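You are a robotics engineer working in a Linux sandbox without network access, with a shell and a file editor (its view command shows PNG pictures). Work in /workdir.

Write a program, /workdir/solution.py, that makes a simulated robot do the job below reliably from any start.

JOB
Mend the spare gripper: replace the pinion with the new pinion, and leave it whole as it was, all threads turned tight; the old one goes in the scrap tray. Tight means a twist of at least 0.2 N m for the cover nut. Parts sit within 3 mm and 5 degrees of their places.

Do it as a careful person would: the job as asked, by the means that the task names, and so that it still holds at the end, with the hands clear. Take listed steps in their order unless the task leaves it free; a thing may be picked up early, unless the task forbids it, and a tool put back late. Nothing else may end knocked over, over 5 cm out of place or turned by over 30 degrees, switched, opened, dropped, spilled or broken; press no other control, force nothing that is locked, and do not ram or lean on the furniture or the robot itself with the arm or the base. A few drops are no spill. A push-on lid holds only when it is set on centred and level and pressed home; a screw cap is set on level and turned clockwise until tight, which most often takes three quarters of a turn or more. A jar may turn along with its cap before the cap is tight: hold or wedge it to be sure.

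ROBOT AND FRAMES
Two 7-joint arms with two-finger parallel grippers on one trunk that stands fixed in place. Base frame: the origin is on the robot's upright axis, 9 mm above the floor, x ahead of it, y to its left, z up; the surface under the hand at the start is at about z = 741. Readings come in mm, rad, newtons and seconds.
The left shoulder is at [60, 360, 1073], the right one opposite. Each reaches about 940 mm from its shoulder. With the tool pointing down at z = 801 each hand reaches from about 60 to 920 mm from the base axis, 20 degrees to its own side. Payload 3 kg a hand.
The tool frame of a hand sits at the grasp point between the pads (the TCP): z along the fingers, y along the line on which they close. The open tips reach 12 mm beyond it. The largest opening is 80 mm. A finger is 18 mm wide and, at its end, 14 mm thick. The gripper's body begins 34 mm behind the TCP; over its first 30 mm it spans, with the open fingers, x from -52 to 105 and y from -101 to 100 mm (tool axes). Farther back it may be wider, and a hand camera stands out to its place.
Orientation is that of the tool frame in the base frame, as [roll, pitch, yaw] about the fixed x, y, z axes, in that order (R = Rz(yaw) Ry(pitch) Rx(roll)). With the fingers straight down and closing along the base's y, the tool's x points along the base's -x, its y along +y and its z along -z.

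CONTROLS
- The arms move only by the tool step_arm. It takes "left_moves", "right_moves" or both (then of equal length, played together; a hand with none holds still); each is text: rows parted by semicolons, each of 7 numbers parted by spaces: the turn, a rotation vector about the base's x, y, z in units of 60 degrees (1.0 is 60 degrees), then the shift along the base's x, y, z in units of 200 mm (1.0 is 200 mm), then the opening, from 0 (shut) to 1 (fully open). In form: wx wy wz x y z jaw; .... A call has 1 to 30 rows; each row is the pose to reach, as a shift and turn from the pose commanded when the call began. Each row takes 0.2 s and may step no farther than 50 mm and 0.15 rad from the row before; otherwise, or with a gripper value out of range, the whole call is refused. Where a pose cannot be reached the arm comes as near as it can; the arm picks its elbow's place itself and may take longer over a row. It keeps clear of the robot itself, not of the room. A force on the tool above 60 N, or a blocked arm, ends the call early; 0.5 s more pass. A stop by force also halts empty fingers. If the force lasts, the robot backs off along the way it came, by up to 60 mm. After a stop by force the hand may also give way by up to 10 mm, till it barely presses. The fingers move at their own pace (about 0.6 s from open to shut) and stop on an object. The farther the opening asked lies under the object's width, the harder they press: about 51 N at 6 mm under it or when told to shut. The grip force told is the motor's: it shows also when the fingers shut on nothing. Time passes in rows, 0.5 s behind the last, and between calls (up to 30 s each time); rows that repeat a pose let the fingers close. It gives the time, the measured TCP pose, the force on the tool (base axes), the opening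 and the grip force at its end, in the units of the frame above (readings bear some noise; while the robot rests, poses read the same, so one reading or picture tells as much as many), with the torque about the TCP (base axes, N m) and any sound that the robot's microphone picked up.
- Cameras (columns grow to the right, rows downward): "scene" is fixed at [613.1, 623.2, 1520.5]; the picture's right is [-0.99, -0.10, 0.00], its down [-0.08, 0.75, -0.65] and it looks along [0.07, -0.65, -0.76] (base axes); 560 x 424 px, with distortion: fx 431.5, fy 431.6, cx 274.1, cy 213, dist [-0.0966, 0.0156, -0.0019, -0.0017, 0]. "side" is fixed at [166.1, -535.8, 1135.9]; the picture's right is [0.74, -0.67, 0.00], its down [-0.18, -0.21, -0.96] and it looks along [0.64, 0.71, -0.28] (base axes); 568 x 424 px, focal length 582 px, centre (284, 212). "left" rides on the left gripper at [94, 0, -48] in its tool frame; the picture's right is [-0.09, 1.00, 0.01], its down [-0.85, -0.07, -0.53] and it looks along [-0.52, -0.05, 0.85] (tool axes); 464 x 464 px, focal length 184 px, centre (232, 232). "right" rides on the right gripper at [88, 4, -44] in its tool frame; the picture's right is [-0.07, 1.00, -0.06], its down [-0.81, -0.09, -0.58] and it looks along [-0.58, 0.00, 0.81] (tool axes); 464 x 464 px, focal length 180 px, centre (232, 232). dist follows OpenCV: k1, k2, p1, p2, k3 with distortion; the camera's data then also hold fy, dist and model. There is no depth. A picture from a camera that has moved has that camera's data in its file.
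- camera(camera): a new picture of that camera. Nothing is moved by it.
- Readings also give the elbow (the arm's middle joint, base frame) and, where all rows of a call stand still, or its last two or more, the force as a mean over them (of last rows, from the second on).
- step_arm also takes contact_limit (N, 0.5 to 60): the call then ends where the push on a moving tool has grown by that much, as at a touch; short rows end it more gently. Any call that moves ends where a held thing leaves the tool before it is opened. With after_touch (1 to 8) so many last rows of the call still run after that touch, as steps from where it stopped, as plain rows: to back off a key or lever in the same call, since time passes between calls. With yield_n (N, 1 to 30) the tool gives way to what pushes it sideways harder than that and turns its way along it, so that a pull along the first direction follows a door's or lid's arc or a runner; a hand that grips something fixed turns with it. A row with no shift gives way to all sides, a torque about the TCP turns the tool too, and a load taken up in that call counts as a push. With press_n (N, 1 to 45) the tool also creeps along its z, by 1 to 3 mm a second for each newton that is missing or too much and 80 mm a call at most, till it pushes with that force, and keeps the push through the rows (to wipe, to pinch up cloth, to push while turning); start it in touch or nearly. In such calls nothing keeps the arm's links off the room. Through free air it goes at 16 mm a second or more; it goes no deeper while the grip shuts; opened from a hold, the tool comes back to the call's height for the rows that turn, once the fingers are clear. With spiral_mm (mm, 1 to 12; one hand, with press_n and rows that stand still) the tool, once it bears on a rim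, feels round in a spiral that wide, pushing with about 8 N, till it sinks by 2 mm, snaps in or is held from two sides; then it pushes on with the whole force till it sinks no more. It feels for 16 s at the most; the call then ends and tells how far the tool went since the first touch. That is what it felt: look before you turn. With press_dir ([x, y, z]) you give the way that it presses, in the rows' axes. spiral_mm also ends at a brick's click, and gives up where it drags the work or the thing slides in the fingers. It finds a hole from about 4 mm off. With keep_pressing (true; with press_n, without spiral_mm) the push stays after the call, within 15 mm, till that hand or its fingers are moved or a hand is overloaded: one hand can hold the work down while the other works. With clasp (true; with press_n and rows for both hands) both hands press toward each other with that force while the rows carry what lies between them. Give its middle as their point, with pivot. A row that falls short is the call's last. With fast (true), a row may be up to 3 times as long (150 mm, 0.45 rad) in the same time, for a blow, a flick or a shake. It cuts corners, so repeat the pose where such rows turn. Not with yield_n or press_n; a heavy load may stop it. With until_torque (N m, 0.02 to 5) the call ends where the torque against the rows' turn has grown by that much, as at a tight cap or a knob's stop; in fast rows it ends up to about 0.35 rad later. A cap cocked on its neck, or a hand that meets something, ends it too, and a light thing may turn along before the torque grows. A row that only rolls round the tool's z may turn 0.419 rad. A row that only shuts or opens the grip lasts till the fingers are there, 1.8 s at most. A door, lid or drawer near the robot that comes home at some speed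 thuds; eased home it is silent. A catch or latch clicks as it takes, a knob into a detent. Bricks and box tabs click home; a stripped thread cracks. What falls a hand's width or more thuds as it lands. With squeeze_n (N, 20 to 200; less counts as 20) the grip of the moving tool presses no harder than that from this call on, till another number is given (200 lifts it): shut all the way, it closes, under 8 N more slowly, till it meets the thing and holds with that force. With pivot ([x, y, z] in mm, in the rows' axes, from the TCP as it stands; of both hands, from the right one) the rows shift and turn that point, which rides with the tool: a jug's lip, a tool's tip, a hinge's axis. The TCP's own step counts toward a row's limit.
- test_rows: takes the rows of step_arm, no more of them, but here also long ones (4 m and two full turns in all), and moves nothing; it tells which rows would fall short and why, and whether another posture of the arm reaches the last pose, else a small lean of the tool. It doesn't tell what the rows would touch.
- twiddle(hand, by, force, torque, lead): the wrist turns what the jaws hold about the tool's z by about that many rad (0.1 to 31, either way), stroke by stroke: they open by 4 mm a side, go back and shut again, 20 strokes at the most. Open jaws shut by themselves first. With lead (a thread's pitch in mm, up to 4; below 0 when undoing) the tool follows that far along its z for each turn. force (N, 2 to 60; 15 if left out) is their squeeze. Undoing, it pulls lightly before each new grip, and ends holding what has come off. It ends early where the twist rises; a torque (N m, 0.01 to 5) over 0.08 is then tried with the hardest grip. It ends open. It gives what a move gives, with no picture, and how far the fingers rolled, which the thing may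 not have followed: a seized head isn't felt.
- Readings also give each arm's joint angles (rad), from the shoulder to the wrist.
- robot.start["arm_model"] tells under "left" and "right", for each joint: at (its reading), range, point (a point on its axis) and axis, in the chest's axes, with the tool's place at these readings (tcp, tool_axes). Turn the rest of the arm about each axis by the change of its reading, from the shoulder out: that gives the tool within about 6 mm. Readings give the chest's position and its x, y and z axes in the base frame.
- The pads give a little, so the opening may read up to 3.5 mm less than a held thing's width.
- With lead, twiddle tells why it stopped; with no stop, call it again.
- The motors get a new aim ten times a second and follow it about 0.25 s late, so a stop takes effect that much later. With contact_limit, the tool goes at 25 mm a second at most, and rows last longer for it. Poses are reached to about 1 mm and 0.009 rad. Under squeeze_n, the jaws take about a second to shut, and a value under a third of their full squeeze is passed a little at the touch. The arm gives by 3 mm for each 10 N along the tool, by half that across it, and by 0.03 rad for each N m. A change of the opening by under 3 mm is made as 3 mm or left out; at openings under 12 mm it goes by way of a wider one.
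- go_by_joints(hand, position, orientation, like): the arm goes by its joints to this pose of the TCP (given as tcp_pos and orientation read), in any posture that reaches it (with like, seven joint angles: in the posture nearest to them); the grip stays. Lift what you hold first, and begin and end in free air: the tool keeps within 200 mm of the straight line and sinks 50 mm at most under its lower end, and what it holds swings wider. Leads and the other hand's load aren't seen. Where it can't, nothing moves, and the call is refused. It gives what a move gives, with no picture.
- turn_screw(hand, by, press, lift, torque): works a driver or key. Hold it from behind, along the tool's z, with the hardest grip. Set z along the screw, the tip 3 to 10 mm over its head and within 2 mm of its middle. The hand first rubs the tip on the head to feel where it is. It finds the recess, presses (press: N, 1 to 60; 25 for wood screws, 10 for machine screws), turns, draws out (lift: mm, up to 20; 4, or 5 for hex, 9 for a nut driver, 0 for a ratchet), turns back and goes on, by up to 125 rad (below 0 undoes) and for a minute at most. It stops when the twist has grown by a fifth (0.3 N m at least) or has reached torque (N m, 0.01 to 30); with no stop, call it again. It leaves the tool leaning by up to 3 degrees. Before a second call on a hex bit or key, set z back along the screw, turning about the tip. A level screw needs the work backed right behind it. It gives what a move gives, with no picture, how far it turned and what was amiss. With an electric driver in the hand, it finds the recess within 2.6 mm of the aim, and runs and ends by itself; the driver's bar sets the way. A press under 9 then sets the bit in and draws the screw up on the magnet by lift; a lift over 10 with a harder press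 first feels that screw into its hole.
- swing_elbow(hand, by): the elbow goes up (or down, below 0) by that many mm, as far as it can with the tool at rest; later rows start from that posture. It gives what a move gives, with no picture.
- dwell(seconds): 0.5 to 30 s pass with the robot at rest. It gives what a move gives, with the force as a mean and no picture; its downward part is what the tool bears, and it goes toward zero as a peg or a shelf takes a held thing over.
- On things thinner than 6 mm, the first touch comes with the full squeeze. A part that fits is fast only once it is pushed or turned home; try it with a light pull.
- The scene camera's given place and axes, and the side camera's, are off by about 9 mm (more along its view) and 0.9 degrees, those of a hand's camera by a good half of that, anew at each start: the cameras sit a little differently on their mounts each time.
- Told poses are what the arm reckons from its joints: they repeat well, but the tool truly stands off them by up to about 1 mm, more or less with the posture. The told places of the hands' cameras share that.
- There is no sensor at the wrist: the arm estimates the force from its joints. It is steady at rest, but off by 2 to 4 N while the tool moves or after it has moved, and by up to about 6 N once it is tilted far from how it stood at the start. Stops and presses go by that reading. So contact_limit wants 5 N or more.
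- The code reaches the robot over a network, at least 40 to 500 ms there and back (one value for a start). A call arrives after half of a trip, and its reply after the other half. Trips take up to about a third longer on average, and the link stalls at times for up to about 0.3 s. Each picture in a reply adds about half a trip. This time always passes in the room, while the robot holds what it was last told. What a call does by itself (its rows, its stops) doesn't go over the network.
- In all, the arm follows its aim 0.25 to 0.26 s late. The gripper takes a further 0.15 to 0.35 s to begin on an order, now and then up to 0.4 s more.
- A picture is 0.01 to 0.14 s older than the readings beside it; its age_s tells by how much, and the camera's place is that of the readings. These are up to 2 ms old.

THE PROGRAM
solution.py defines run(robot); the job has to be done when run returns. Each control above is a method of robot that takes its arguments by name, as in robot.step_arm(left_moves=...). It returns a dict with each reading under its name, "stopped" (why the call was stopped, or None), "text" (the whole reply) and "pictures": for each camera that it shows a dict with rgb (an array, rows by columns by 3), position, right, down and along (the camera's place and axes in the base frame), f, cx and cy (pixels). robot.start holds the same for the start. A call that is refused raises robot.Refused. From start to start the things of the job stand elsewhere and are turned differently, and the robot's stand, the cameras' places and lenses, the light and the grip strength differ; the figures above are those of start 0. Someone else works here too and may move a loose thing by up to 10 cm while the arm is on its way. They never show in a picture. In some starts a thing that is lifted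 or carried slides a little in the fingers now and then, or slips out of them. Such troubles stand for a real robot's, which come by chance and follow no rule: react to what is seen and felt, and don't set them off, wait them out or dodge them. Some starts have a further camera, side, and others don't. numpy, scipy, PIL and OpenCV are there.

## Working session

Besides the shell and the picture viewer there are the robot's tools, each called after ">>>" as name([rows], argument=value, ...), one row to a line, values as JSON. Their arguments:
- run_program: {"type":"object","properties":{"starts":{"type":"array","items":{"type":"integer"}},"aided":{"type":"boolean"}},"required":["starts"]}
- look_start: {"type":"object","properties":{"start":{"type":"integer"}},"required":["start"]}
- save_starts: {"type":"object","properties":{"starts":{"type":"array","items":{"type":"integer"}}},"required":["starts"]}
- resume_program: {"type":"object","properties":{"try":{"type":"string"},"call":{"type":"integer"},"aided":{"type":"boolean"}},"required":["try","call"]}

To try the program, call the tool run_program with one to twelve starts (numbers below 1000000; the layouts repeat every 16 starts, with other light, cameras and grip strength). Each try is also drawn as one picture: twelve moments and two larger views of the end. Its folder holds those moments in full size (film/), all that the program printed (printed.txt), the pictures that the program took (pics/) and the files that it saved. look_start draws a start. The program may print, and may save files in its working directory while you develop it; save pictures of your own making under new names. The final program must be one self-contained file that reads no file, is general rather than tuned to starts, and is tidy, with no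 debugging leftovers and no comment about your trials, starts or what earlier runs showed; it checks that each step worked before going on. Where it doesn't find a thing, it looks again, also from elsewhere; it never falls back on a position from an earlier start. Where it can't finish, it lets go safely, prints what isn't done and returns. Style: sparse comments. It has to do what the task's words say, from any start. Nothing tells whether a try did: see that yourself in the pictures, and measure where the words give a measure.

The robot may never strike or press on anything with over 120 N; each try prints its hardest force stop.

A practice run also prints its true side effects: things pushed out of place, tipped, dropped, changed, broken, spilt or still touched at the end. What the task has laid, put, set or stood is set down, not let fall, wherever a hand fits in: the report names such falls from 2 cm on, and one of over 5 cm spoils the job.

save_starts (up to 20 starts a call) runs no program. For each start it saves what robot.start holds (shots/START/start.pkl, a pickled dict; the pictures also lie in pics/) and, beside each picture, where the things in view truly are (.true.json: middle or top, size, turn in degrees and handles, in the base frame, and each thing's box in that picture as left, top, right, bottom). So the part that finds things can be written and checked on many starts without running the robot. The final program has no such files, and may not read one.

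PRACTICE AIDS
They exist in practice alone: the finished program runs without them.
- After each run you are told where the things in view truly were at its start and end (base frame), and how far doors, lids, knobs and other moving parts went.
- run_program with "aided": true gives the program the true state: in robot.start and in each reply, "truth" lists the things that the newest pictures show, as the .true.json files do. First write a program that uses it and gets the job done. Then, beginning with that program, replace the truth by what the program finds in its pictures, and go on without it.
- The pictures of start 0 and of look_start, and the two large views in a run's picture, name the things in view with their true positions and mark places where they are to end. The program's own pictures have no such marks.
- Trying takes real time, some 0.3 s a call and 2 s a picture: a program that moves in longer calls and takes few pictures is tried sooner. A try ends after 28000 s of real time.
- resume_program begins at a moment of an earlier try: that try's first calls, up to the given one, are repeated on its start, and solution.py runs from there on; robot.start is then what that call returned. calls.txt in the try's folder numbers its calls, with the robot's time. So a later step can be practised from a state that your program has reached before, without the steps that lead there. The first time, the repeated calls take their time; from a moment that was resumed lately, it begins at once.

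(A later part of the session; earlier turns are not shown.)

```bash
cd /workdir/dev; cat src/e_bench.py
```

```text
# ---------------------------------------------------------------- moving about the bench

LEAN_RANGE = (-0.96, 0.52)    # at these leans the hand just clears the table


def clearance(tool, boxes, cloud):
    points = tool.local(cloud)
    gaps = (np.maximum(np.maximum(low - points, points - high), 0) for low, high in boxes)
    return math.sqrt(min((gap ** 2).sum(1).min() for gap in gaps))


def raised(tool, boxes, cloud):
    """The pose lifted till the boxes are clear of the cloud."""
    lift = next((lift for lift in range(0, 200, 4) if clearance(tool.shifted(lift * UP), boxes, cloud) >= 10), 200)
    return tool.shifted(lift * UP)


def depth_below(tool, boxes):
    return -min((corners(*box) @ tool.R[2]).min() for box in boxes)


def body_boxes(opening):
    return hand_boxes(opening) + [(vec(-52, -50, -200), vec(108, 50, -44))]


def one_per_orientation(poses):
    seen = []
    for pose in poses:
        if all(pose.angle_to(other) > 0.1 for other in seen):
            seen.append(pose)
            yield pose


def righting_lean(axis):
    """The hand's lean that stands a held part up, given the part's axis in the tool frame."""
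    return math.atan2(axis[0], -axis[2])


class Bench:
    """Knows where things are, and picks, carries and sets down parts."""

    def __init__(self, robot):
        self.rig = Rig(robot)
        self.arms = [Arm(self.rig, "left"), Arm(self.rig, "right")]
        self.parts, self.overviews, self.bumps = [], {}, []
        self.frame = self.scale = self.table = self.tray = None

    # ------------------------------------------------------------ surveying

    def spot_work(self):
        start = self.rig.state
        views = [View(start["pictures"][arm.name], arm.pose, arm.width) for arm in self.arms]
        for arm in self.arms:
            arm.move(arm.home)
        for arm, shift in itertools.product(self.arms, ((150, 250), (250, 350), (250, 50))):
            found = [place for view in views for place in spot_gripper(view, NUTS_ABOUT)]
            if found:
                _, middle, yaw = max(found, key=lambda place: place[0])
                return Pose(middle - 20 * UP, about_z(yaw))
            arm.move(arm.home.shifted((shift[0], -arm.side * shift[1], 0)))
            views = [arm.look()]
            arm.move(arm.home)
        raise Failed("the spare gripper is not to be seen")

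    def calibrate(self, arm, frame):
        """Measures the closed gripper from all sides, and with it the mount of the hand's camera."""
        def look(yaw, pitch, roll, x, z):
            R = Rotation.from_euler("xyz", (roll, pitch, yaw + arm.outward(frame.p) / 2)).as_matrix() @ FLIP
            arm.move(arm.within_reach(Pose(frame.p + 11 * UP - R @ (x, 0, z), R)))
            return arm.look()

        views = [look(0, 0, 0, 40, 150)]
        found = spot_gripper(views[0], frame.p[2] + 20)
        if found:
            _, middle, yaw = min(found, key=lambda place: norm(place[1] - frame.p))
            frame = Pose(middle - 20 * UP, about_z(yaw))
        views += [look(0.5, 0, -0.35, 30, 110), look(-0.5, 0, 0.35, 30, 110)]
        spread = (20, 20, 20, 0.2, 0.1, 2, 2, 8, 8, 10, 0.015, 0.015, 0.015)
        x, _ = fit_outlines(views, assembly, np.r_[frame.p, frame.yaw, 1, np.zeros(8)], spread, (16, 12, 8, 5, 3), 5)
        frame = Pose(x[:3], about_z(x[3]))
        views += [look(*stand) for stand in ((-1.4, 0, 0, 30, 75), (0, 0, 0, 70, 55), (0, 0, 0, 0, 50),
                                             (0, -0.35, 0, 30, 80), (1.4, 0, 0, 30, 75))]
        x, agree = fit_outlines(views, assembly, np.r_[x[:5], np.zeros(8)], spread, (16, 12, 8, 5, 3, 2, 2), 5)
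        arm.move(arm.aim.shifted(60 * UP), arm.home)
        if agree > 0.65:
            arm.frame, arm.mount = Pose(x[:3], about_z(x[3])), assembly(x)[2]
        return x

    def survey(self):
        frame, fits = self.spot_work(), []
        for arm in self.arms * 3:
            if arm.mount is None:
                x = self.calibrate(arm, frame)
                if arm.mount is not None:
                    frame = arm.frame
                    fits.append(x)
        if len(fits) < 2:
            raise Failed("the spare gripper could not be measured")
        x = np.mean(fits, axis=0)
        self.frame, self.scale = Pose(x[:3], about_z(x[3])), x[4]
        self.table = x[2] - DECK * self.scale
        pins = [ring(4, top, 6, y) for y, top in ((-STUD, STUD_TOP), (0, SHAFT_TOP), (STUD, STUD_TOP))]
        self.fixture = self.frame(np.vstack([box_cloud(at_height(low, -DECK), high) for low, high in FIXTURE]
                                            + pins) * self.scale)
        return [pose for _, pose in assembly(x)[0]]

    def overview(self, arm, stands=((110, 60), (90, 250), (270, 220))):
        """Pictures of the arm's half of the bench, from so far before and beside the gripper."""
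        views = []
        for back, out in stands:
            place = at_height(self.frame.p + (-back, arm.side * out, 0), self.table + 220)
            self.travel(arm, arm.within_reach(Pose(place, leaning(0))), jaw=80)
            views.append(arm.look())
        self.overviews[arm, stands] = views
        return views

    def visible(self, view, places):
        eye, points = self.frame.local(view.camera.p) / self.scale, self.frame.local(places) / self.scale
        return view.sees(places, 5) & ~blocked(eye, points, FIXTURE, 4)

    def ground(self, places):
        """The places, lowered onto the table or the gripper's body."""
        points = self.frame.local(places) / self.scale
        under = [np.where(((points >= low) & (points <= high))[..., :2].all(-1), high[2], -DECK) for low, high in FIXTURE]
        points[..., 2] = np.max(under, axis=0)
        return self.frame(points * self.scale)

    def on_bench(self, places):
        """Tells which places are well away from the bench's edge and the walls."""
        return (np.abs(places - self.frame.p + (60, 0, 0))[..., :2] < (310, 470)).all(-1)

    def look_at(self, arm, place, distance, yaw=0.0):
        R = leaning(arm.outward(place) / 2 + yaw)
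        pose = arm.within_reach(Pose(place - R @ (10, 0, distance), R))
        self.travel(arm, raised(pose, body_boxes(80), self.obstacles()), jaw=80)
        return arm.look()

    def look_round(self, arm, place):
        """Close pictures of a place from three sides; from higher up near the leaflet at the back."""
        views, distance = [], 72 + np.clip(place[0] - self.frame.p[0] - 50, 0, 45)
        for yaw in (1.1, 0, -1.1, -2.1, -3.0):
            if len(views) < 3:
                view = self.look_at(arm, place, distance, arm.side * yaw)
                views += [view] if self.visible(view, place + 12 * UP) else []
        return views

    def other(self, arm):
        return self.arms[arm is self.arms[0]]

    def nearest_arm(self, *places):
        return min(self.arms, key=lambda arm: max(norm(flat(place - arm.shoulder)) for place in places))

    def recognise(self, part, views, place):
        """How well the views show the part near the place, in whatever attitude, and its pose."""
        if len(views) < 2:
            return 0.0, None
        reach = 5 + 0.2 * part.radius
        pose, score = part.match(views, part.centred(place), (reach, reach, 0.7 * reach))
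        twin = any(other is not part and other.tint == part.tint and not other.lost
                   and norm(other.pose.p - pose.p) < 8 for other in self.parts)
        return (0.0 if twin else score), pose

    def locate(self, arm, part, place=None):
        """Measures the part where it is expected; tells whether it is there."""
        place = part.middle if place is None else place
        views = self.look_round(arm, place)
        score, pose = self.recognise(part, views, place)
        part.lost = score < part.least_score
        if part.lost:
            return False
        if pose.tilt < 0.2:
            level, level_score = part.match(views, Pose(pose.p, about_z(pose.yaw)), (2, 2, 2), (0, 0, 0.05))
            pose = level if level_score > 0.93 * score else pose
        if part.pose and abs(wrap(pose.yaw - part.pose.yaw)) > math.pi / 2:
            pose = pose * Pose(R=about_z(math.pi))
        part.pose = pose
        return True

    def surveys(self, part):
        """Sets of pictures, each with places to try in any case: first where the part was, then farther afield."""
        first = self.arms[1]
        if part.pose:
            first, last = self.nearest_arm(part.pose.p), self.ground(part.middle) + 10 * UP
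            above = at_height(np.minimum(last, self.frame.p + (20, 450, 0)), self.table)
            yield ([self.look_at(first, above, 190, first.side * yaw) for yaw in (1.2, 0, -1.2, -2.2)],
                   self.ground(grid(last, 26, 26).reshape(-1, 3)) + 6 * UP)
        for stands in (((110, 60), (90, 250), (270, 220)), ((330, 40), (350, 380), (170, 400), (20, 400), (0, 130))):
            for arm in sorted(self.arms, key=lambda arm: arm is not first):
                yield self.overview(arm, stands), []

    def sightings(self, part, views, hints):
        """Places where the pictures may show the part, the likeliest first."""
        middle = np.mean([view.tool.p for view in views], axis=0) + (40, 0, 0)
        places = self.ground(grid(middle, 350, part.radius / 8.6)) + 12 * UP
        spots = [spot for spot in spot_things(views, part.tint, places, self.visible) if self.on_bench(spot)]
        found = [self.recognise(part, [view for view in views if self.visible(view, spot + 6 * UP)], spot)
                 for spot in spots[:14] + list(hints)]
        places = []
        for score, pose in sorted(found, key=lambda sighting: -sighting[0]):
            if score > 0.75 * part.least_score:
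                place = pose(part.wire.middle * part.scale)
                places += [place] if all(norm(place - other) > 12 for other in places) else []
        return places[:3]

    def find(self, part):
        """Searches the bench for a part that is not where it was last seen."""
        for views, hints in self.surveys(part):
            if any(self.locate(self.nearest_arm(place), part, place) for place in self.sightings(part, views, hints)):
                return
        raise Failed(f"the {part.name} is not to be found")

    def tray_in(self, view):
        covers = [part.pose(part.points * 1.2) for part in self.parts if isinstance(part, Cover)]
        return spot_tray(view, self.table + 20, covers)

    def locate_tray(self, place):
        seen = self.tray_in(self.look_at(self.nearest_arm(place), place, 170))
        self.tray = seen or self.tray
        return seen is not None

    def find_tray(self):
        if self.tray and self.locate_tray(self.tray[0].p):
            return
        for arm in self.arms * 2:
            for view in self.overview(arm):
                seen = self.tray_in(view)
                if seen and self.locate_tray(seen[0].p):
                    return
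        raise Failed("the scrap tray is not to be found")

    # ------------------------------------------------------------ planning

    def obstacles(self, but=None):
        clouds = [self.fixture] + self.bumps + [part.pose(part.hull) for part in self.parts
                                                if part is not but and not part.lost]
        if self.tray:
            pose, half = self.tray
            cloud = box_cloud(vec(*-half, -20), vec(*half, 10))
            clouds.append(pose(cloud[(np.abs(cloud[:, :2]) > half - 1).any(1)]))
        return np.vstack(clouds)

    def awkwardness(self, arm, tool, part, cloud):
        if not arm.reaches(tool):
            return math.inf
        room = clearance(tool, body_boxes(part.opening), cloud)
        return abs(wrap(tool.yaw - self.frame.yaw)) + 40 / (0.5 + min(room, 16))

    def lean_for(self, arm, part, places, swing=0.3):
        """The least lean with which the arm holds the part at all the places."""
        for lean in np.arange(0, 0.41, 0.04):
            if all(arm.reaches(part.grasp(place, arm.outward(place) + swing, lean), 12) for place in places):
                return lean
        return math.inf

    def free_spot(self, part, near, arms, room):
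        """A bare place on the table with that much room around the part, as close to `near` as may be."""
        step = 5.0
        places = grid(at_height(self.frame.p, self.table), 330, step)
        slopes = [np.where(self.visible(view, places),
                           np.hypot(*np.gradient(np.log(sample(cv2.blur(view.grey, (3, 3)), view.project(places)) + 0.1))), 1)
                  for views in self.overviews.values() for view in views]
        bare = ndimage.distance_transform_edt(np.min(slopes, axis=0) < 0.05) * step
        cloud = self.obstacles(part)
        spots = places[::3, ::3][bare[::3, ::3] > part.radius + 12]
        for spot in sorted(spots, key=lambda spot: norm(flat(spot - near))):
            tool = part.grasp(spot, self.frame.yaw)
            if (-290 < self.frame.local(spot)[0] < 0 and all(arm.reaches(tool, 25) for arm in arms)
                    and np.hypot(*(cloud - spot).T[:2]).min() > part.radius + room
                    and clearance(tool, body_boxes(part.opening), cloud) > 15):
                return spot
        raise Failed(f"there is no free place for the {part.name}")

    def upright_grasp(self, arm, part, lean):
        """The usual grasp of a standing part, if there is room for it."""
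        cloud = self.obstacles(part)
        if part.pose.tilt > 0.06 or math.isinf(lean):
            return None
        ahead = part.pose.yaw if isinstance(part, Cover) else self.frame.yaw
        tools = [part.grasp(part.pose.p, ahead + yaw, lean) for yaw in np.radians(range(-180, 180, 10))]
        tools = [tool for tool in tools
                 if arm.reaches(tool) and clearance(tool.shifted(4 * UP), body_boxes(part.opening), cloud) > 1]
        return min(tools, key=lambda tool: self.awkwardness(arm, tool, part, cloud), default=None)

    def any_grasp(self, arm, part):
        """A grasp of a part in any attitude, from which it can be set down as nearly upright as possible."""
        axis, belt = part.pose.R[:, 2], part.pose(part.belt * part.scale * UP)
        cloud, boxes = self.obstacles(part), body_boxes(part.girth * part.scale + 9)
        if isinstance(part, Cover):
            cloud = np.vstack([cloud, part.pose(part.hull[part.hull[:, 2] < (PLATE + 0.1) * part.scale])])
        cloud = cloud[np.argsort(np.linalg.norm(cloud - belt, axis=1))[:2500]]
        options = []
        for yaw, lean in itertools.product(heading(axis) + np.radians(range(0, 360, 10)), np.linspace(*LEAN_RANGE, 12)):
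            R = leaning(yaw, lean)
            needed, askew = righting_lean(axis @ R), math.asin(min(abs(axis @ R[:, 1]), 1))
            final = np.clip(needed, *LEAN_RANGE)
            cost = (math.acos(np.clip(leaning(0, final)[2] @ R.T @ axis, -1, 1)) + 0.15 * (lean ** 2 + final ** 2)
                    + 5 * min(askew, 1.9 - askew) + 0.03 * abs(arm.roll(Pose(belt, R))))
            if belt[0] - 200 * R[0, 2] < max(belt[0] + 20, self.frame.p[0] + 90):
                options += [(cost + 0.02 * (back + abs(aside)), Pose(belt - R @ (aside, 0, back), R))
                            for back in (4, 7, 10) for aside in (0, -4, 4, -7, 7)]
        tools = (tool for _, tool in sorted(options, key=lambda option: option[0])
                 if arm.reaches(tool) and tool.p[2] - depth_below(tool, boxes) > arm.frame.p[2] - DECK * self.scale + 1
                 and clearance(tool, boxes, cloud) > 1.5)
        return arm.first_in_reach(one_per_orientation(tools))

    # ------------------------------------------------------------ handling

    def retire(self, arm):
        if norm(arm.aim.p - arm.home.p) > 10:
            arm.move(Pose(at_height(arm.aim.p, max(arm.aim.p[2], self.table + 160)), arm.aim.R), arm.home)

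    def travel(self, arm, goal, jaw=None):
        """Goes to the goal over whatever stands between, no higher than that takes."""
        self.retire(self.other(arm))
        cloud, boxes = self.obstacles(arm.part), body_boxes(max(arm.width, jaw or 0))
        if arm.part:
            held = arm.grip(arm.part.points)
            boxes.append((held.min(0), held.max(0)))
        way, heights = [arm.aim] + arm.route(arm.aim, goal, 12), []
        for pose in way:
            pose = Pose(at_height(pose.p, self.table + (12 if arm.part else 45) + depth_below(pose, boxes)), pose.R)
            heights.append(raised(pose, boxes, cloud).p[2])
        places = np.array([pose.p[:2] for pose in way])
        apart = np.linalg.norm(places[:, None] - places, axis=2)
        heights = (heights - 2.5 * np.maximum(apart - 12, 0)).max(1)
        if not arm.part:
            heights = np.maximum(heights, [pose.p[2] for pose in way])
        way = [Pose(at_height(pose.p, z), pose.R) for pose, z in zip(way, heights)]
        if jaw is not None and abs(jaw - arm.jaw) > 1 and heights[0] > arm.aim.p[2] + 1:
            arm.move(way[0])
        arm.move(*way, goal, jaw=jaw, step=20 if arm.part else 35)

    def pick(self, part, destination=None, arm=None, lean=0.0, upright=True):
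        """Takes up a part, wherever and however it lies; gives the arm that holds it."""
        for _ in range(12):
            if part.lost:
                self.find(part)
            places = [part.pose.p] + ([] if destination is None else [destination])
            wanted = arm or self.nearest_arm(*places)
            needed = max(lean, self.lean_for(wanted, part, places))
            hand = wanted if needed < 1 and part.pose.tilt < 0.2 else self.nearest_arm(places[0])
            if not self.locate(hand, part):
                continue
            tool = hand is wanted and self.upright_grasp(hand, part, needed)
            if tool:
                if self.grip(hand, part, tool, part.opening, part.waist * part.scale - 3.5):
                    return hand
                continue
            tool = self.any_grasp(hand, part)
            if tool is None:
                hand = self.other(hand)
                tool = self.any_grasp(hand, part)
            if tool is None:
                raise Failed(f"the {part.name} lies where it cannot be gripped")
            if self.grip(hand, part, tool, part.girth * part.scale + 9, 9):
                if not upright and self.lean_for(hand, part, places[1:]) == 0:
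                    return hand
                self.put_aside(hand, self.arms)
        raise Failed(f"the {part.name} could not be gripped")

    def grip(self, arm, part, tool, opening, least_width):
        """Grips the part and lifts it free; tells whether that worked."""
        self.travel(arm, tool.shifted(24 * UP), jaw=opening)
        if not arm.touch(tool, 9, 3) or arm.aim.p[2] < tool.p[2] + 4:
            arm.shut()
            if least_width < arm.width < opening - 4:
                arm.part, arm.grip = part, arm.pose.inverse() * part.pose
                if abs(arm.grip.R[1, 2]) < 0.1:
                    arm.grip.p[1] = 0
                if arm.touch(tool.shifted((22 if tool.p[2] > self.table + 45 else 10) * UP), 30, 3):
                    arm.part = None
                    raise Failed(f"the {part.name} is stuck")
                return True
            arm.set_jaw(opening)
        arm.move(tool.shifted(32 * UP))
        return False

    def release(self, arm):
        part, arm.part = arm.part, None
        if part:
            part.pose = arm.pose * arm.grip
        arm.set_jaw(arm.width + 10)
        arm.move(arm.aim.shifted(32 * UP), step=15)

    def lower(self, arm, tool):
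        """Lowers the held part till it bears on something; gives how far above the tool pose that is."""
        for _ in range(4):
            before = arm.pose.p[2]
            if not arm.touch(tool.shifted(-6 * UP)) or not tool.p[2] + 2.5 < arm.pose.p[2] < before - 1:
                break
        return arm.pose.p[2] - tool.p[2]

    def set_down(self, arm, spot):
        """Sets the held part on a level place, as upright as the hand can; tells whether the place was free."""
        part, cloud = arm.part, self.obstacles(arm.part)
        lean, tools = np.clip(righting_lean(arm.grip.R[:, 2]), *LEAN_RANGE), []
        for share, yaw in itertools.product((1, 0.5, 0), self.frame.yaw + np.radians(range(0, 360, 15))):
            tool = Pose(R=leaning(yaw, share * lean))
            held = (tool * arm.grip)(part.points)
            height = max(-held[:, 2].min(), depth_below(tool, body_boxes(arm.width)))
            tool = tool.shifted(spot - flat(held.mean(0)) + height * UP)
            tools.append((self.awkwardness(arm, tool, part, cloud) + 20 * (1 - share) * abs(lean), tool))
        tool = arm.first_in_reach(tool for cost, tool in sorted(tools, key=lambda option: option[0]) if cost < 50)
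        if tool is None:
            return False
        self.travel(arm, tool.shifted(16 * UP))
        if self.lower(arm, tool) > 10:
            return False
        self.release(arm)
        return True

    def put_aside(self, arm, arms=None):
        """Sets the held part down nearby or, if it is to be turned or handed on, in the open before the robot."""
        part = arm.part
        if abs(righting_lean(arm.grip.R[:, 2])) > 0.45:
            arms = self.arms
        near = arm.shoulder + (430, -290 * arm.side, 0) if arms else arm.aim.p
        for _ in range(4):
            spot = self.free_spot(part, near, arms or [arm], 60 if arms else 45)
            if self.set_down(arm, spot):
                return
            self.bumps.append(spot + ring(10, 10, 6))
        raise Failed(f"the {part.name} could not be set down")

    def check_grip(self, arm):
        """Looks whether the held part has slid or tipped in the fingers."""
        part, view = arm.part, arm.look()
        expected = view.tool * arm.grip
        pose, score = part.match([view], expected, (0, 0.5, 4), (0, 0.15, 0.05), view.tool.R)
        if score > 0.7 * part.least_score:
            if (expected.inverse() * pose).tilt > 0.16:
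                arm.grip = view.tool.inverse() * pose
                raise Failed(f"the {part.name} has tipped in the fingers")
            pose, _ = part.match([view], expected, (0, 0.5, 4), (0, 0, 0.05), view.tool.R)
            if abs(pose.p[2] - expected.p[2]) > 1.5:
                arm.grip = view.tool.inverse() * Pose(at_height(expected.p, pose.p[2]), expected.R)

    def bring(self, arm, goal, above, yaw=None):
        """Carries the held part over its goal; gives the tool's pose for the part to be at the goal."""
        part, cloud = arm.part, self.obstacles(arm.part)

        def cost(pose):
            tool = pose * arm.grip.inverse()
            return self.awkwardness(arm, tool, part, cloud) if yaw is None else abs(wrap(tool.yaw - yaw))

        goal = min((goal * Pose(R=about_z(angle)) for angle in np.arange(0, 6.28, part.symmetry)), key=cost)
        if not arm.reaches(goal * arm.grip.inverse(), 4):
            raise Failed(f"the {part.name} cannot be fitted as it is held")
        self.travel(arm, goal.shifted(above * UP) * arm.grip.inverse())
        self.check_grip(arm)
        return goal * arm.grip.inverse()

    def make_safe(self):
        """Sets down what is held, lets go and lifts the hands clear."""
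        for arm in self.arms:
            try:
                if arm.part:
                    arm.move(arm.aim.shifted(20 * UP), step=5)
                    self.put_aside(arm)
                elif arm.jaw < 80:
                    self.release(arm)
                self.retire(arm)
                arm.untangle()
            except (Failed, self.rig.robot.Refused) as trouble:
                print(f"Trouble in backing off: {trouble}")
```

```bash
cd /workdir/dev; cat src/f_job.py src/c_parts.py
```

```text
# ---------------------------------------------------------------- the repair

class Repair(Bench):
    """The steps of the job. Each starts from how things lie, so that it can be tried again."""

    def place_on(self, arm, y, z):
        """A pose on the gripper's middle line, as this arm has measured it."""
        return arm.frame * Pose(vec(0, y, z) * self.scale)

    def sits(self, part, seat, above=2.0):
        offset = part.pose.p - seat.p
        return not part.lost and norm(flat(offset)) < 3 and offset[2] < above and part.pose.tilt < 0.09

    def look_around(self):
        if not self.parts:
            cover, *nuts = self.survey()
            self.cover = Cover("cover", "warm", self.scale, cover)
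            self.nuts = {side: Nut(f"{name} cover nut", "blue", self.scale, pose)
                         for side, name, pose in zip((-1, 1), ("right", "left"), nuts)}
            self.old = Pinion("old pinion", "brown", self.scale, self.frame.shifted(PINION_SEAT * self.scale * UP))
            self.new = Pinion("new pinion", "pale", self.scale, None)
            self.parts = [self.cover, *self.nuts.values(), self.old, self.new]
        self.find_tray()
        self.find(self.new)

    # ------------------------------------------------------------ nuts

    def strokes(self, arm, nut, foot):
        """The lean, and the yaws between which the hand turns a nut; at both the open fingers miss the knob."""
        outward = arm.outward(foot)
        for swing, leans in ((1.2, (0,)), (0.8, np.arange(0, 0.41, 0.04))):
            low, high = min(outward - swing, self.frame.yaw - 0.6), max(outward + swing, self.frame.yaw + 0.6)
            for lean in leans:
                if all(arm.reaches(nut.grasp(foot, yaw, lean)) for yaw in (low, high)):
                    return lean, low, high
        raise Failed(f"the {nut.name} is out of reach")

    def regrip(self, arm, nut, tool):
        arm.move(arm.aim.shifted(15 * UP), tool.shifted(15 * UP), tool, step=8)
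        arm.shut()
        if abs(arm.width - nut.waist * self.scale) > 4:
            nut.lost = True
            raise Failed(f"the {nut.name} is not between the fingers")

    def screw(self, arm, foot, angle):
        """Turns the hand about the stud, following the thread; gives the rise."""
        start, count = arm.aim, math.ceil(abs(angle) / 0.13)
        arm.play([Pose(foot + UP * PITCH * a / math.tau, about_z(a)) * start.shifted(-foot)
                  for a in np.linspace(0, angle, count + 1)[1:]])
        return PITCH * wrap(arm.aim.yaw - start.yaw) / math.tau

    def lifts_off(self, arm):
        """Pulls lightly at the gripped nut, and eases off again if it holds."""
        held = arm.aim
        if not arm.touch(held.shifted(9 * UP), 8) or arm.width < 8:
            return True
        arm.play([held])
        return False

    def unscrew(self, arm, nut, seat):
        """Turns the nut till a light pull lifts it off its stud."""
        travel = NUT_TRAVEL * self.scale
        lift = np.clip(nut.pose.p[2] - seat[2], 0, travel)
        lean, low, high = self.strokes(arm, nut, seat)
        self.travel(arm, nut.grasp(seat + (lift + 20) * UP, low, lean), jaw=nut.opening)
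        for _ in range(36):
            self.regrip(arm, nut, nut.grasp(seat + lift * UP, low, lean))
            lift = min(lift + self.screw(arm, seat, high - low), travel)
            held, nut.pose = arm.aim, Pose(seat + lift * UP)
            if self.lifts_off(arm):
                arm.part, arm.grip = nut, held.inverse() * Pose(seat + travel * UP)
                arm.move(held.shifted(16 * UP), step=4)
                return
            arm.set_jaw(nut.opening)
        raise Failed(f"the {nut.name} does not come off")

    def start_thread(self, arm, nut, seat):
        """Sets the nut on its stud and turns it till it holds against a light pull."""
        lean, low, high = self.strokes(arm, nut, seat)
        self.pick(nut, seat, arm, lean)
        for attempt in range(3):
            self.lower(arm, self.bring(arm, Pose(seat + NUT_TRAVEL * self.scale * UP), 12, high - 0.15))
            if attempt:
                arm.feel_round()
            self.screw(arm, seat, (low - arm.aim.yaw) % -math.tau)
            if not self.lifts_off(arm):
                arm.part, nut.pose = None, Pose(seat + (NUT_TRAVEL - 0.5) * self.scale * UP)
                arm.set_jaw(nut.opening)
                return
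        raise Failed(f"the {nut.name} does not take its thread")

    def holds_twist(self, arm, nut, seat):
        """Gives the nut short clockwise twists; tells whether it stands up to them."""
        twists = []
        for _ in range(4):
            self.screw(arm, seat, 0.12)
            arm.shut()
            self.screw(arm, seat, -0.12)
            # The reading's offset cancels out if the fingers open while the arm rests.
            loaded = arm.reading("torque")[2]
            arm.set_jaw(nut.opening)
            twists.append(loaded - arm.reading("torque")[2])
            if np.mean(twists) < 0.6 * TIGHT or sum(twist > 2.5 * TIGHT for twist in twists) == 2:
                break
        print("TWIST", np.round(twists, 2).tolist())
        return np.median(twists) > 1.2 * TIGHT

    def tighten(self, arm, nut, seat):
        lift = np.clip(nut.pose.p[2] - seat[2], 0, NUT_TRAVEL * self.scale)
        lean, low, high = self.strokes(arm, nut, seat)
        self.travel(arm, nut.grasp(seat + (lift + 20) * UP, high, lean), jaw=nut.opening)
        held = 0
        for _ in range(36):
            self.regrip(arm, nut, nut.grasp(seat + lift * UP, high, lean))
            lift = max(lift + self.screw(arm, seat, low - high), 0)
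            nut.pose = Pose(seat + lift * UP)
            arm.set_jaw(nut.opening)
            held += self.holds_twist(arm, nut, seat)
            if held == 2:
                return True
        return False

    def stud(self, side):
        """The nut of that side, the arm that turns it, and its seat."""
        arm = self.nearest_arm(self.frame((0, side * STUD, 0)))
        if self.nuts[side].lost:
            self.find(self.nuts[side])
        return self.nuts[side], arm, self.place_on(arm, side * STUD, NUT_SEAT)

    def remove_nut(self, side):
        nut, arm, seat = self.stud(side)
        if self.sits(nut, seat, NUT_TRAVEL + 3):
            self.unscrew(arm, nut, seat.p)
        else:
            arm = self.pick(nut, upright=False)
        self.put_aside(arm)

    def fit_nut(self, side):
        nut, arm, seat = self.stud(side)
        if not self.sits(nut, seat, NUT_TRAVEL + 3):
            self.start_thread(arm, nut, seat.p)
        tight = self.tighten(arm, nut, seat.p)
        arm.move(arm.aim.shifted(32 * UP))
        if not self.locate(arm, nut):
            raise Failed(f"the {nut.name} is not on its stud")
        if not self.sits(nut, seat, 2.5):
            self.remove_nut(side)
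            raise Failed(f"the {nut.name} did not run down its thread")
        if not tight:
            raise Failed(f"the {nut.name} did not get tight")

    # ------------------------------------------------------------ cover and pinions

    def insert(self, arm, seat, above):
        """Slips the held part over its pins and lets go of it in its seat."""
        part, tool = arm.part, self.bring(arm, seat, above)
        if self.lower(arm, tool) > 3.5:
            arm.feel_round()
        if isinstance(part, Pinion) and 4.5 < arm.pose.p[2] - tool.p[2] < 15:
            arm.play([Pose(seat.p, about_z(0.26 * math.sin(phase))) * arm.aim.shifted(-seat.p)
                      for phase in np.linspace(0, math.tau, 30)], press_n=5, press_dir=[0, 0, -1], until_torque=0.4)
        if arm.pose.p[2] - tool.p[2] > 4.5:
            raise Failed(f"the {part.name} does not go into its seat")
        self.release(arm)

    def fit(self, part, height, above):
        if part.lost:
            self.find(part)
        if not self.sits(part, self.place_on(self.nearest_arm(self.frame.p), 0, height)):
            arm = self.pick(part, self.frame.p)
            seat = self.place_on(arm, 0, height)
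            self.insert(arm, seat, above)
            if not (self.locate(arm, part) and self.sits(part, seat, 2.5)):
                raise Failed(f"the {part.name} does not sit right")

    def remove_cover(self):
        self.put_aside(self.pick(self.cover, upright=False))

    def in_tray(self, part):
        pose, half = self.tray
        return not part.lost and (np.abs(pose.local(part.middle)) < (*(half - 12), 12)).all()

    def scrap_pinion(self):
        if self.old.lost:
            self.find(self.old)
        self.find_tray()
        if self.in_tray(self.old):
            return
        arm = self.pick(self.old, self.tray[0].p, upright=False)
        self.travel(arm, arm.within_reach(Pose(at_height(self.tray[0].p, self.table + 95), leaning(0))))
        seen = self.tray_in(arm.look())
        if seen is None:
            raise Failed("the scrap tray is no longer there")
        if norm(seen[0].p - self.tray[0].p) > 15:
            self.tray = seen
        if not self.set_down(arm, at_height(self.tray[0].p, self.table + 4)):
            raise Failed("the old pinion could not be set into the scrap tray")
        self.locate(arm, self.old)
        self.find_tray()
        if not self.in_tray(self.old):
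            raise Failed("the old pinion is not in the scrap tray")

    def steps(self):
        return [("find the parts", self.look_around),
                ("take off the right cover nut", lambda: self.remove_nut(-1)),
                ("take off the left cover nut", lambda: self.remove_nut(1)),
                ("take off the cover", self.remove_cover),
                ("scrap the old pinion", self.scrap_pinion),
                ("fit the new pinion", lambda: self.fit(self.new, PINION_SEAT, 30)),
                ("fit the cover", lambda: self.fit(self.cover, 0, 24)),
                ("tighten the right cover nut", lambda: self.fit_nut(-1)),
                ("tighten the left cover nut", lambda: self.fit_nut(1))]

    def persist(self, step):
        """Tries a step till it works; tells whether it did."""
        for _ in range(5):
            try:
                step()
                return True
            except (Failed, self.rig.robot.Refused) as trouble:
                print(f"Trouble: {trouble}")
                self.make_safe()
        return False


def run(robot):
    job = Repair(robot)
    remaining = job.steps()
    while remaining and job.persist(remaining[0][1]):
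        remaining.pop(0)
    job.make_safe()
    print("Not done: " + ", ".join(name for name, _ in remaining) if remaining else "The gripper is mended.")


# ---------------------------------------------------------------- the parts, at scale 1

DECK = 60.0          # the cover's seat above the table
PLATE = 5.3          # the cover's thickness
STUD = 52.0          # the studs' distance from the shaft
STUD_TOP = 12.7      # heights are from the cover's seat
NUT_SEAT = 5.8
PINION_SEAT = -13.5
SHAFT_TOP = 5.5
NUTS_ABOUT = 826.0    # a first guess at the nuts' height in the base frame
NUT_TRAVEL = 5.8
TIGHT = 0.2          # N m
PITCH = 1.6           # roughly; the arm's give takes up the rest

COVER = Shape("warm", [corners((-28, -68, 0), (28, 68, PLATE)), lathe((16, PLATE), (16, 20), (14, 22))])
NUT = Shape("blue", [lathe((13.1, 4.8), (14.05, 5.8), (14.05, 15.1), (12.8, 16.4)), lathe((7.5, 0), (7.5, 4.8))])
FIXTURE = [(vec(*low), vec(*high)) for low, high in (
    ((-34, -69, -60), (34, 69, 0)), ((-35, -105, -60), (110, 105, -54)), ((34, -27, -60), (90, 27, 0)),
    ((-109, -48, -40), (-34, -27, -11)), ((-109, 27, -40), (-34, 48, -11)), ((-47, -51, -45), (-34, 51, -8)))]


def assembly(x):
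    """The closed gripper from its place, yaw, scale, the nuts' lifts and the camera's mount."""
    frame, scale = Pose(x[:3], about_z(x[3])), x[4]
    nuts = [(NUT, frame * Pose((0, side * STUD * scale, NUT_SEAT * scale + lift)))
            for side, lift in zip((-1, 1), x[5:7])]
    return [(COVER, frame)] + nuts, scale, Pose(x[7:10], turn(x[10:13]))


def blobs(view, mask, z):
    """Patches of a mask as (place on the plane z, diameter in mm, pixels)."""
    count, labels, stats, centres = cv2.connectedComponentsWithStats(mask.astype(np.uint8))
    found = []
    for i in range(1, count):
        if stats[i, cv2.CC_STAT_AREA] >= 10:
            place = view.on_plane(centres[i], z)
            q = view.camera.local(place)
            area = stats[i, cv2.CC_STAT_AREA] * (q[2] / view.f) ** 2 * abs(q[2]) / norm(q)
            found.append((place, 2 * math.sqrt(area / math.pi), np.argwhere(labels == i)[:, ::-1]))
    return found


def spot_gripper(view, z):
    """Pairs of blue nuts with an orange cover between them, as (size in the picture, middle, yaw)."""
    nuts = [place for place, size, _ in blobs(view, view.colour["blue"] > 0.5, z) if 17 < size < 42]
    found = []
    for a, b in itertools.combinations(nuts, 2):
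        if 80 < norm(a - b) < 130:
            across = np.cross(unit(b - a), UP)
            patch = np.array([[a + (b - a) * t + across * w - 8 * UP for t in np.linspace(0.3, 0.7, 7)]
                              for w in (-12, 0, 12)])
            if sample(view.colour["warm"], view.project(patch)).mean() > 0.85:
                size = norm(view.project(a) - view.project(b))
                found.append((size, (a + b) / 2, wrap(heading(across), math.pi)))
    return found


def grid(middle, half, step):
    ticks = np.arange(-half, half + step / 2, step)
    return middle + np.stack(np.meshgrid(ticks, ticks, [0.0], indexing="ij"), -1)[:, :, 0]


def roughness(grey):
    """High at corners and small details, low on bare ground and along plain edges."""
    level = np.log(cv2.GaussianBlur(grey, (0, 0), 0.8) + 0.1)
    a, b = np.gradient(level)
    aa, ab, bb = (cv2.GaussianBlur(m, (0, 0), 2.0) for m in (a * a, a * b, b * b))
    return np.sqrt(np.maximum((aa + bb) / 2 - np.sqrt(((aa - bb) / 2) ** 2 + ab ** 2), 0))


def spot_things(views, tint, places, visible):
    """Places of the grid where all views show a patch of the tint some 16 cells wide, the clearest first."""
    radius = np.hypot(*np.mgrid[-22:23, -22:23])
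    kernels = [np.float32(zone / zone.sum()) for zone in (radius < 7, (radius > 15) & (radius < 22))]
    scores = []
    for view in views:
        uv, seen = view.project(places), np.float32(visible(view, places))
        cue = sample(view.colour[tint], uv) * seen
        cue *= roughness(sample(view.grey, uv)) if tint in ("pale", "brown") else 0.05
        cover = [cv2.filter2D(seen, -1, kernel) for kernel in kernels]
        inner, outer = (cv2.filter2D(cue, -1, kernel) / np.maximum(c, 0.05) for kernel, c in zip(kernels, cover))
        scores.append(np.where((cover[0] > 0.5) & (cover[1] > 0.3), inner / (outer + 0.004), np.inf))
    scores = np.sort(scores, axis=0)
    score = np.where(np.isfinite(scores[1]), scores[0], 0)
    peaks = (score == ndimage.maximum_filter(score, 21)) & (score > 1.0)
    return list(places[peaks][np.argsort(-score[peaks])])


def spot_tray(view, z, others):
    """The largest red patch of a tray's size as (pose, half sizes), or None."""
    mask = cv2.morphologyEx((view.colour["warm"] > 0.5).astype(np.uint8), cv2.MORPH_OPEN, np.ones((3, 3)))
    for points in others:
        cv2.fillConvexPoly(mask, np.int32(np.clip(outline(view, points)[1], -4000, 4000)), 0)
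    for _, size, pixels in sorted(blobs(view, mask, z), key=lambda blob: -len(blob[2])):
        (x, y), sides, angle = cv2.minAreaRect(view.on_plane(pixels, z)[:, :2].astype(np.float32))
        if size > 70 and 75 < min(sides) < 150 and 100 < max(sides) < 175:
            return Pose((x, y, z), about_z(math.radians(angle))), vec(*sides) / 2
    return None


class Part:
    """A loose part. Standing, it is gripped by its `waist` with the fingertips `tips` above its foot;
    lying, by its `girth` at the height `belt`."""
    wire, waist, tips, girth, belt, symmetry = None, 0.0, 0.0, 0.0, 0.0, math.pi / 12
    least_score = 0.26

    def __init__(self, name, tint, scale, pose):
        self.name, self.tint, self.scale, self.pose = name, tint, scale, pose
        self.points = self.wire.points * scale
        self.radius = np.hypot(*self.points.T[:2]).max()
        self.opening = self.waist * scale + 8
        self.hull, self.lost = self.points, pose is None

    @property
    def middle(self):
        return self.pose(self.wire.middle * self.scale)

    def centred(self, middle):
        return Pose(middle - self.wire.middle * self.scale)

    def grasp(self, foot, yaw, lean=0.0):
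        R = leaning(yaw, lean)
        return Pose(foot + UP * (self.tips * self.scale + 5.5 + 9 * math.sin(abs(lean))) - 7 * R[:, 2], R)

    def match(self, views, guess, shifts, turns=None, axes=np.eye(3)):
        return self.wire.match(views, self.tint, self.scale, guess, shifts, turns, axes)


class Nut(Part):
    wire = Wireframe([(ring(7.5, 0, 20), 0, 4.8), (ring(13.6, 0, 28), 5.3, 15.8)],
                     [ring(4, z, 20) for z in (0, 16.4)])
    waist, tips, girth, belt = 28.1, 4.5, 28.1, 10.6


class Cover(Part):
    wire = Wireframe([(vec((1, 1, 0), (-1, 1, 0), (-1, -1, 0), (1, -1, 0)) * (27.7, 67.6, 0), 0, PLATE),
                      (ring(15.5, 0, 28), PLATE, 21.3)],
                     [ring(10.5, 0, 20)] + [ring(4.5, z, 10, y) for z in (0, PLATE) for y in (-STUD, STUD)])
    waist, tips, girth, belt, symmetry = 32.0, PLATE + 2.5, 32.0, 15.0, 2 * math.pi

    def __init__(self, *arguments):
        super().__init__(*arguments)
        self.hull = np.vstack([self.points, box_cloud((-28, -68, 0), (28, 68, PLATE)) * self.scale])


class Pinion(Part):
    teeth = np.stack([ring(r, 0, 12) @ about_z(a) for r, a in ((11.3, 0.19), (17.2, 0), (11.3, -0.19))], 1)
    wire = Wireframe([(teeth.reshape(-1, 3), 0, 11.5), (ring(9.4, 0, 24), 11.5, 22.6)],
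                     [ring(4.1, z, 20) for z in (0, 22.6)])
    waist, tips, girth, belt, symmetry = 19.0, -PINION_SEAT, 34.8, 5.8, math.pi / 6
```

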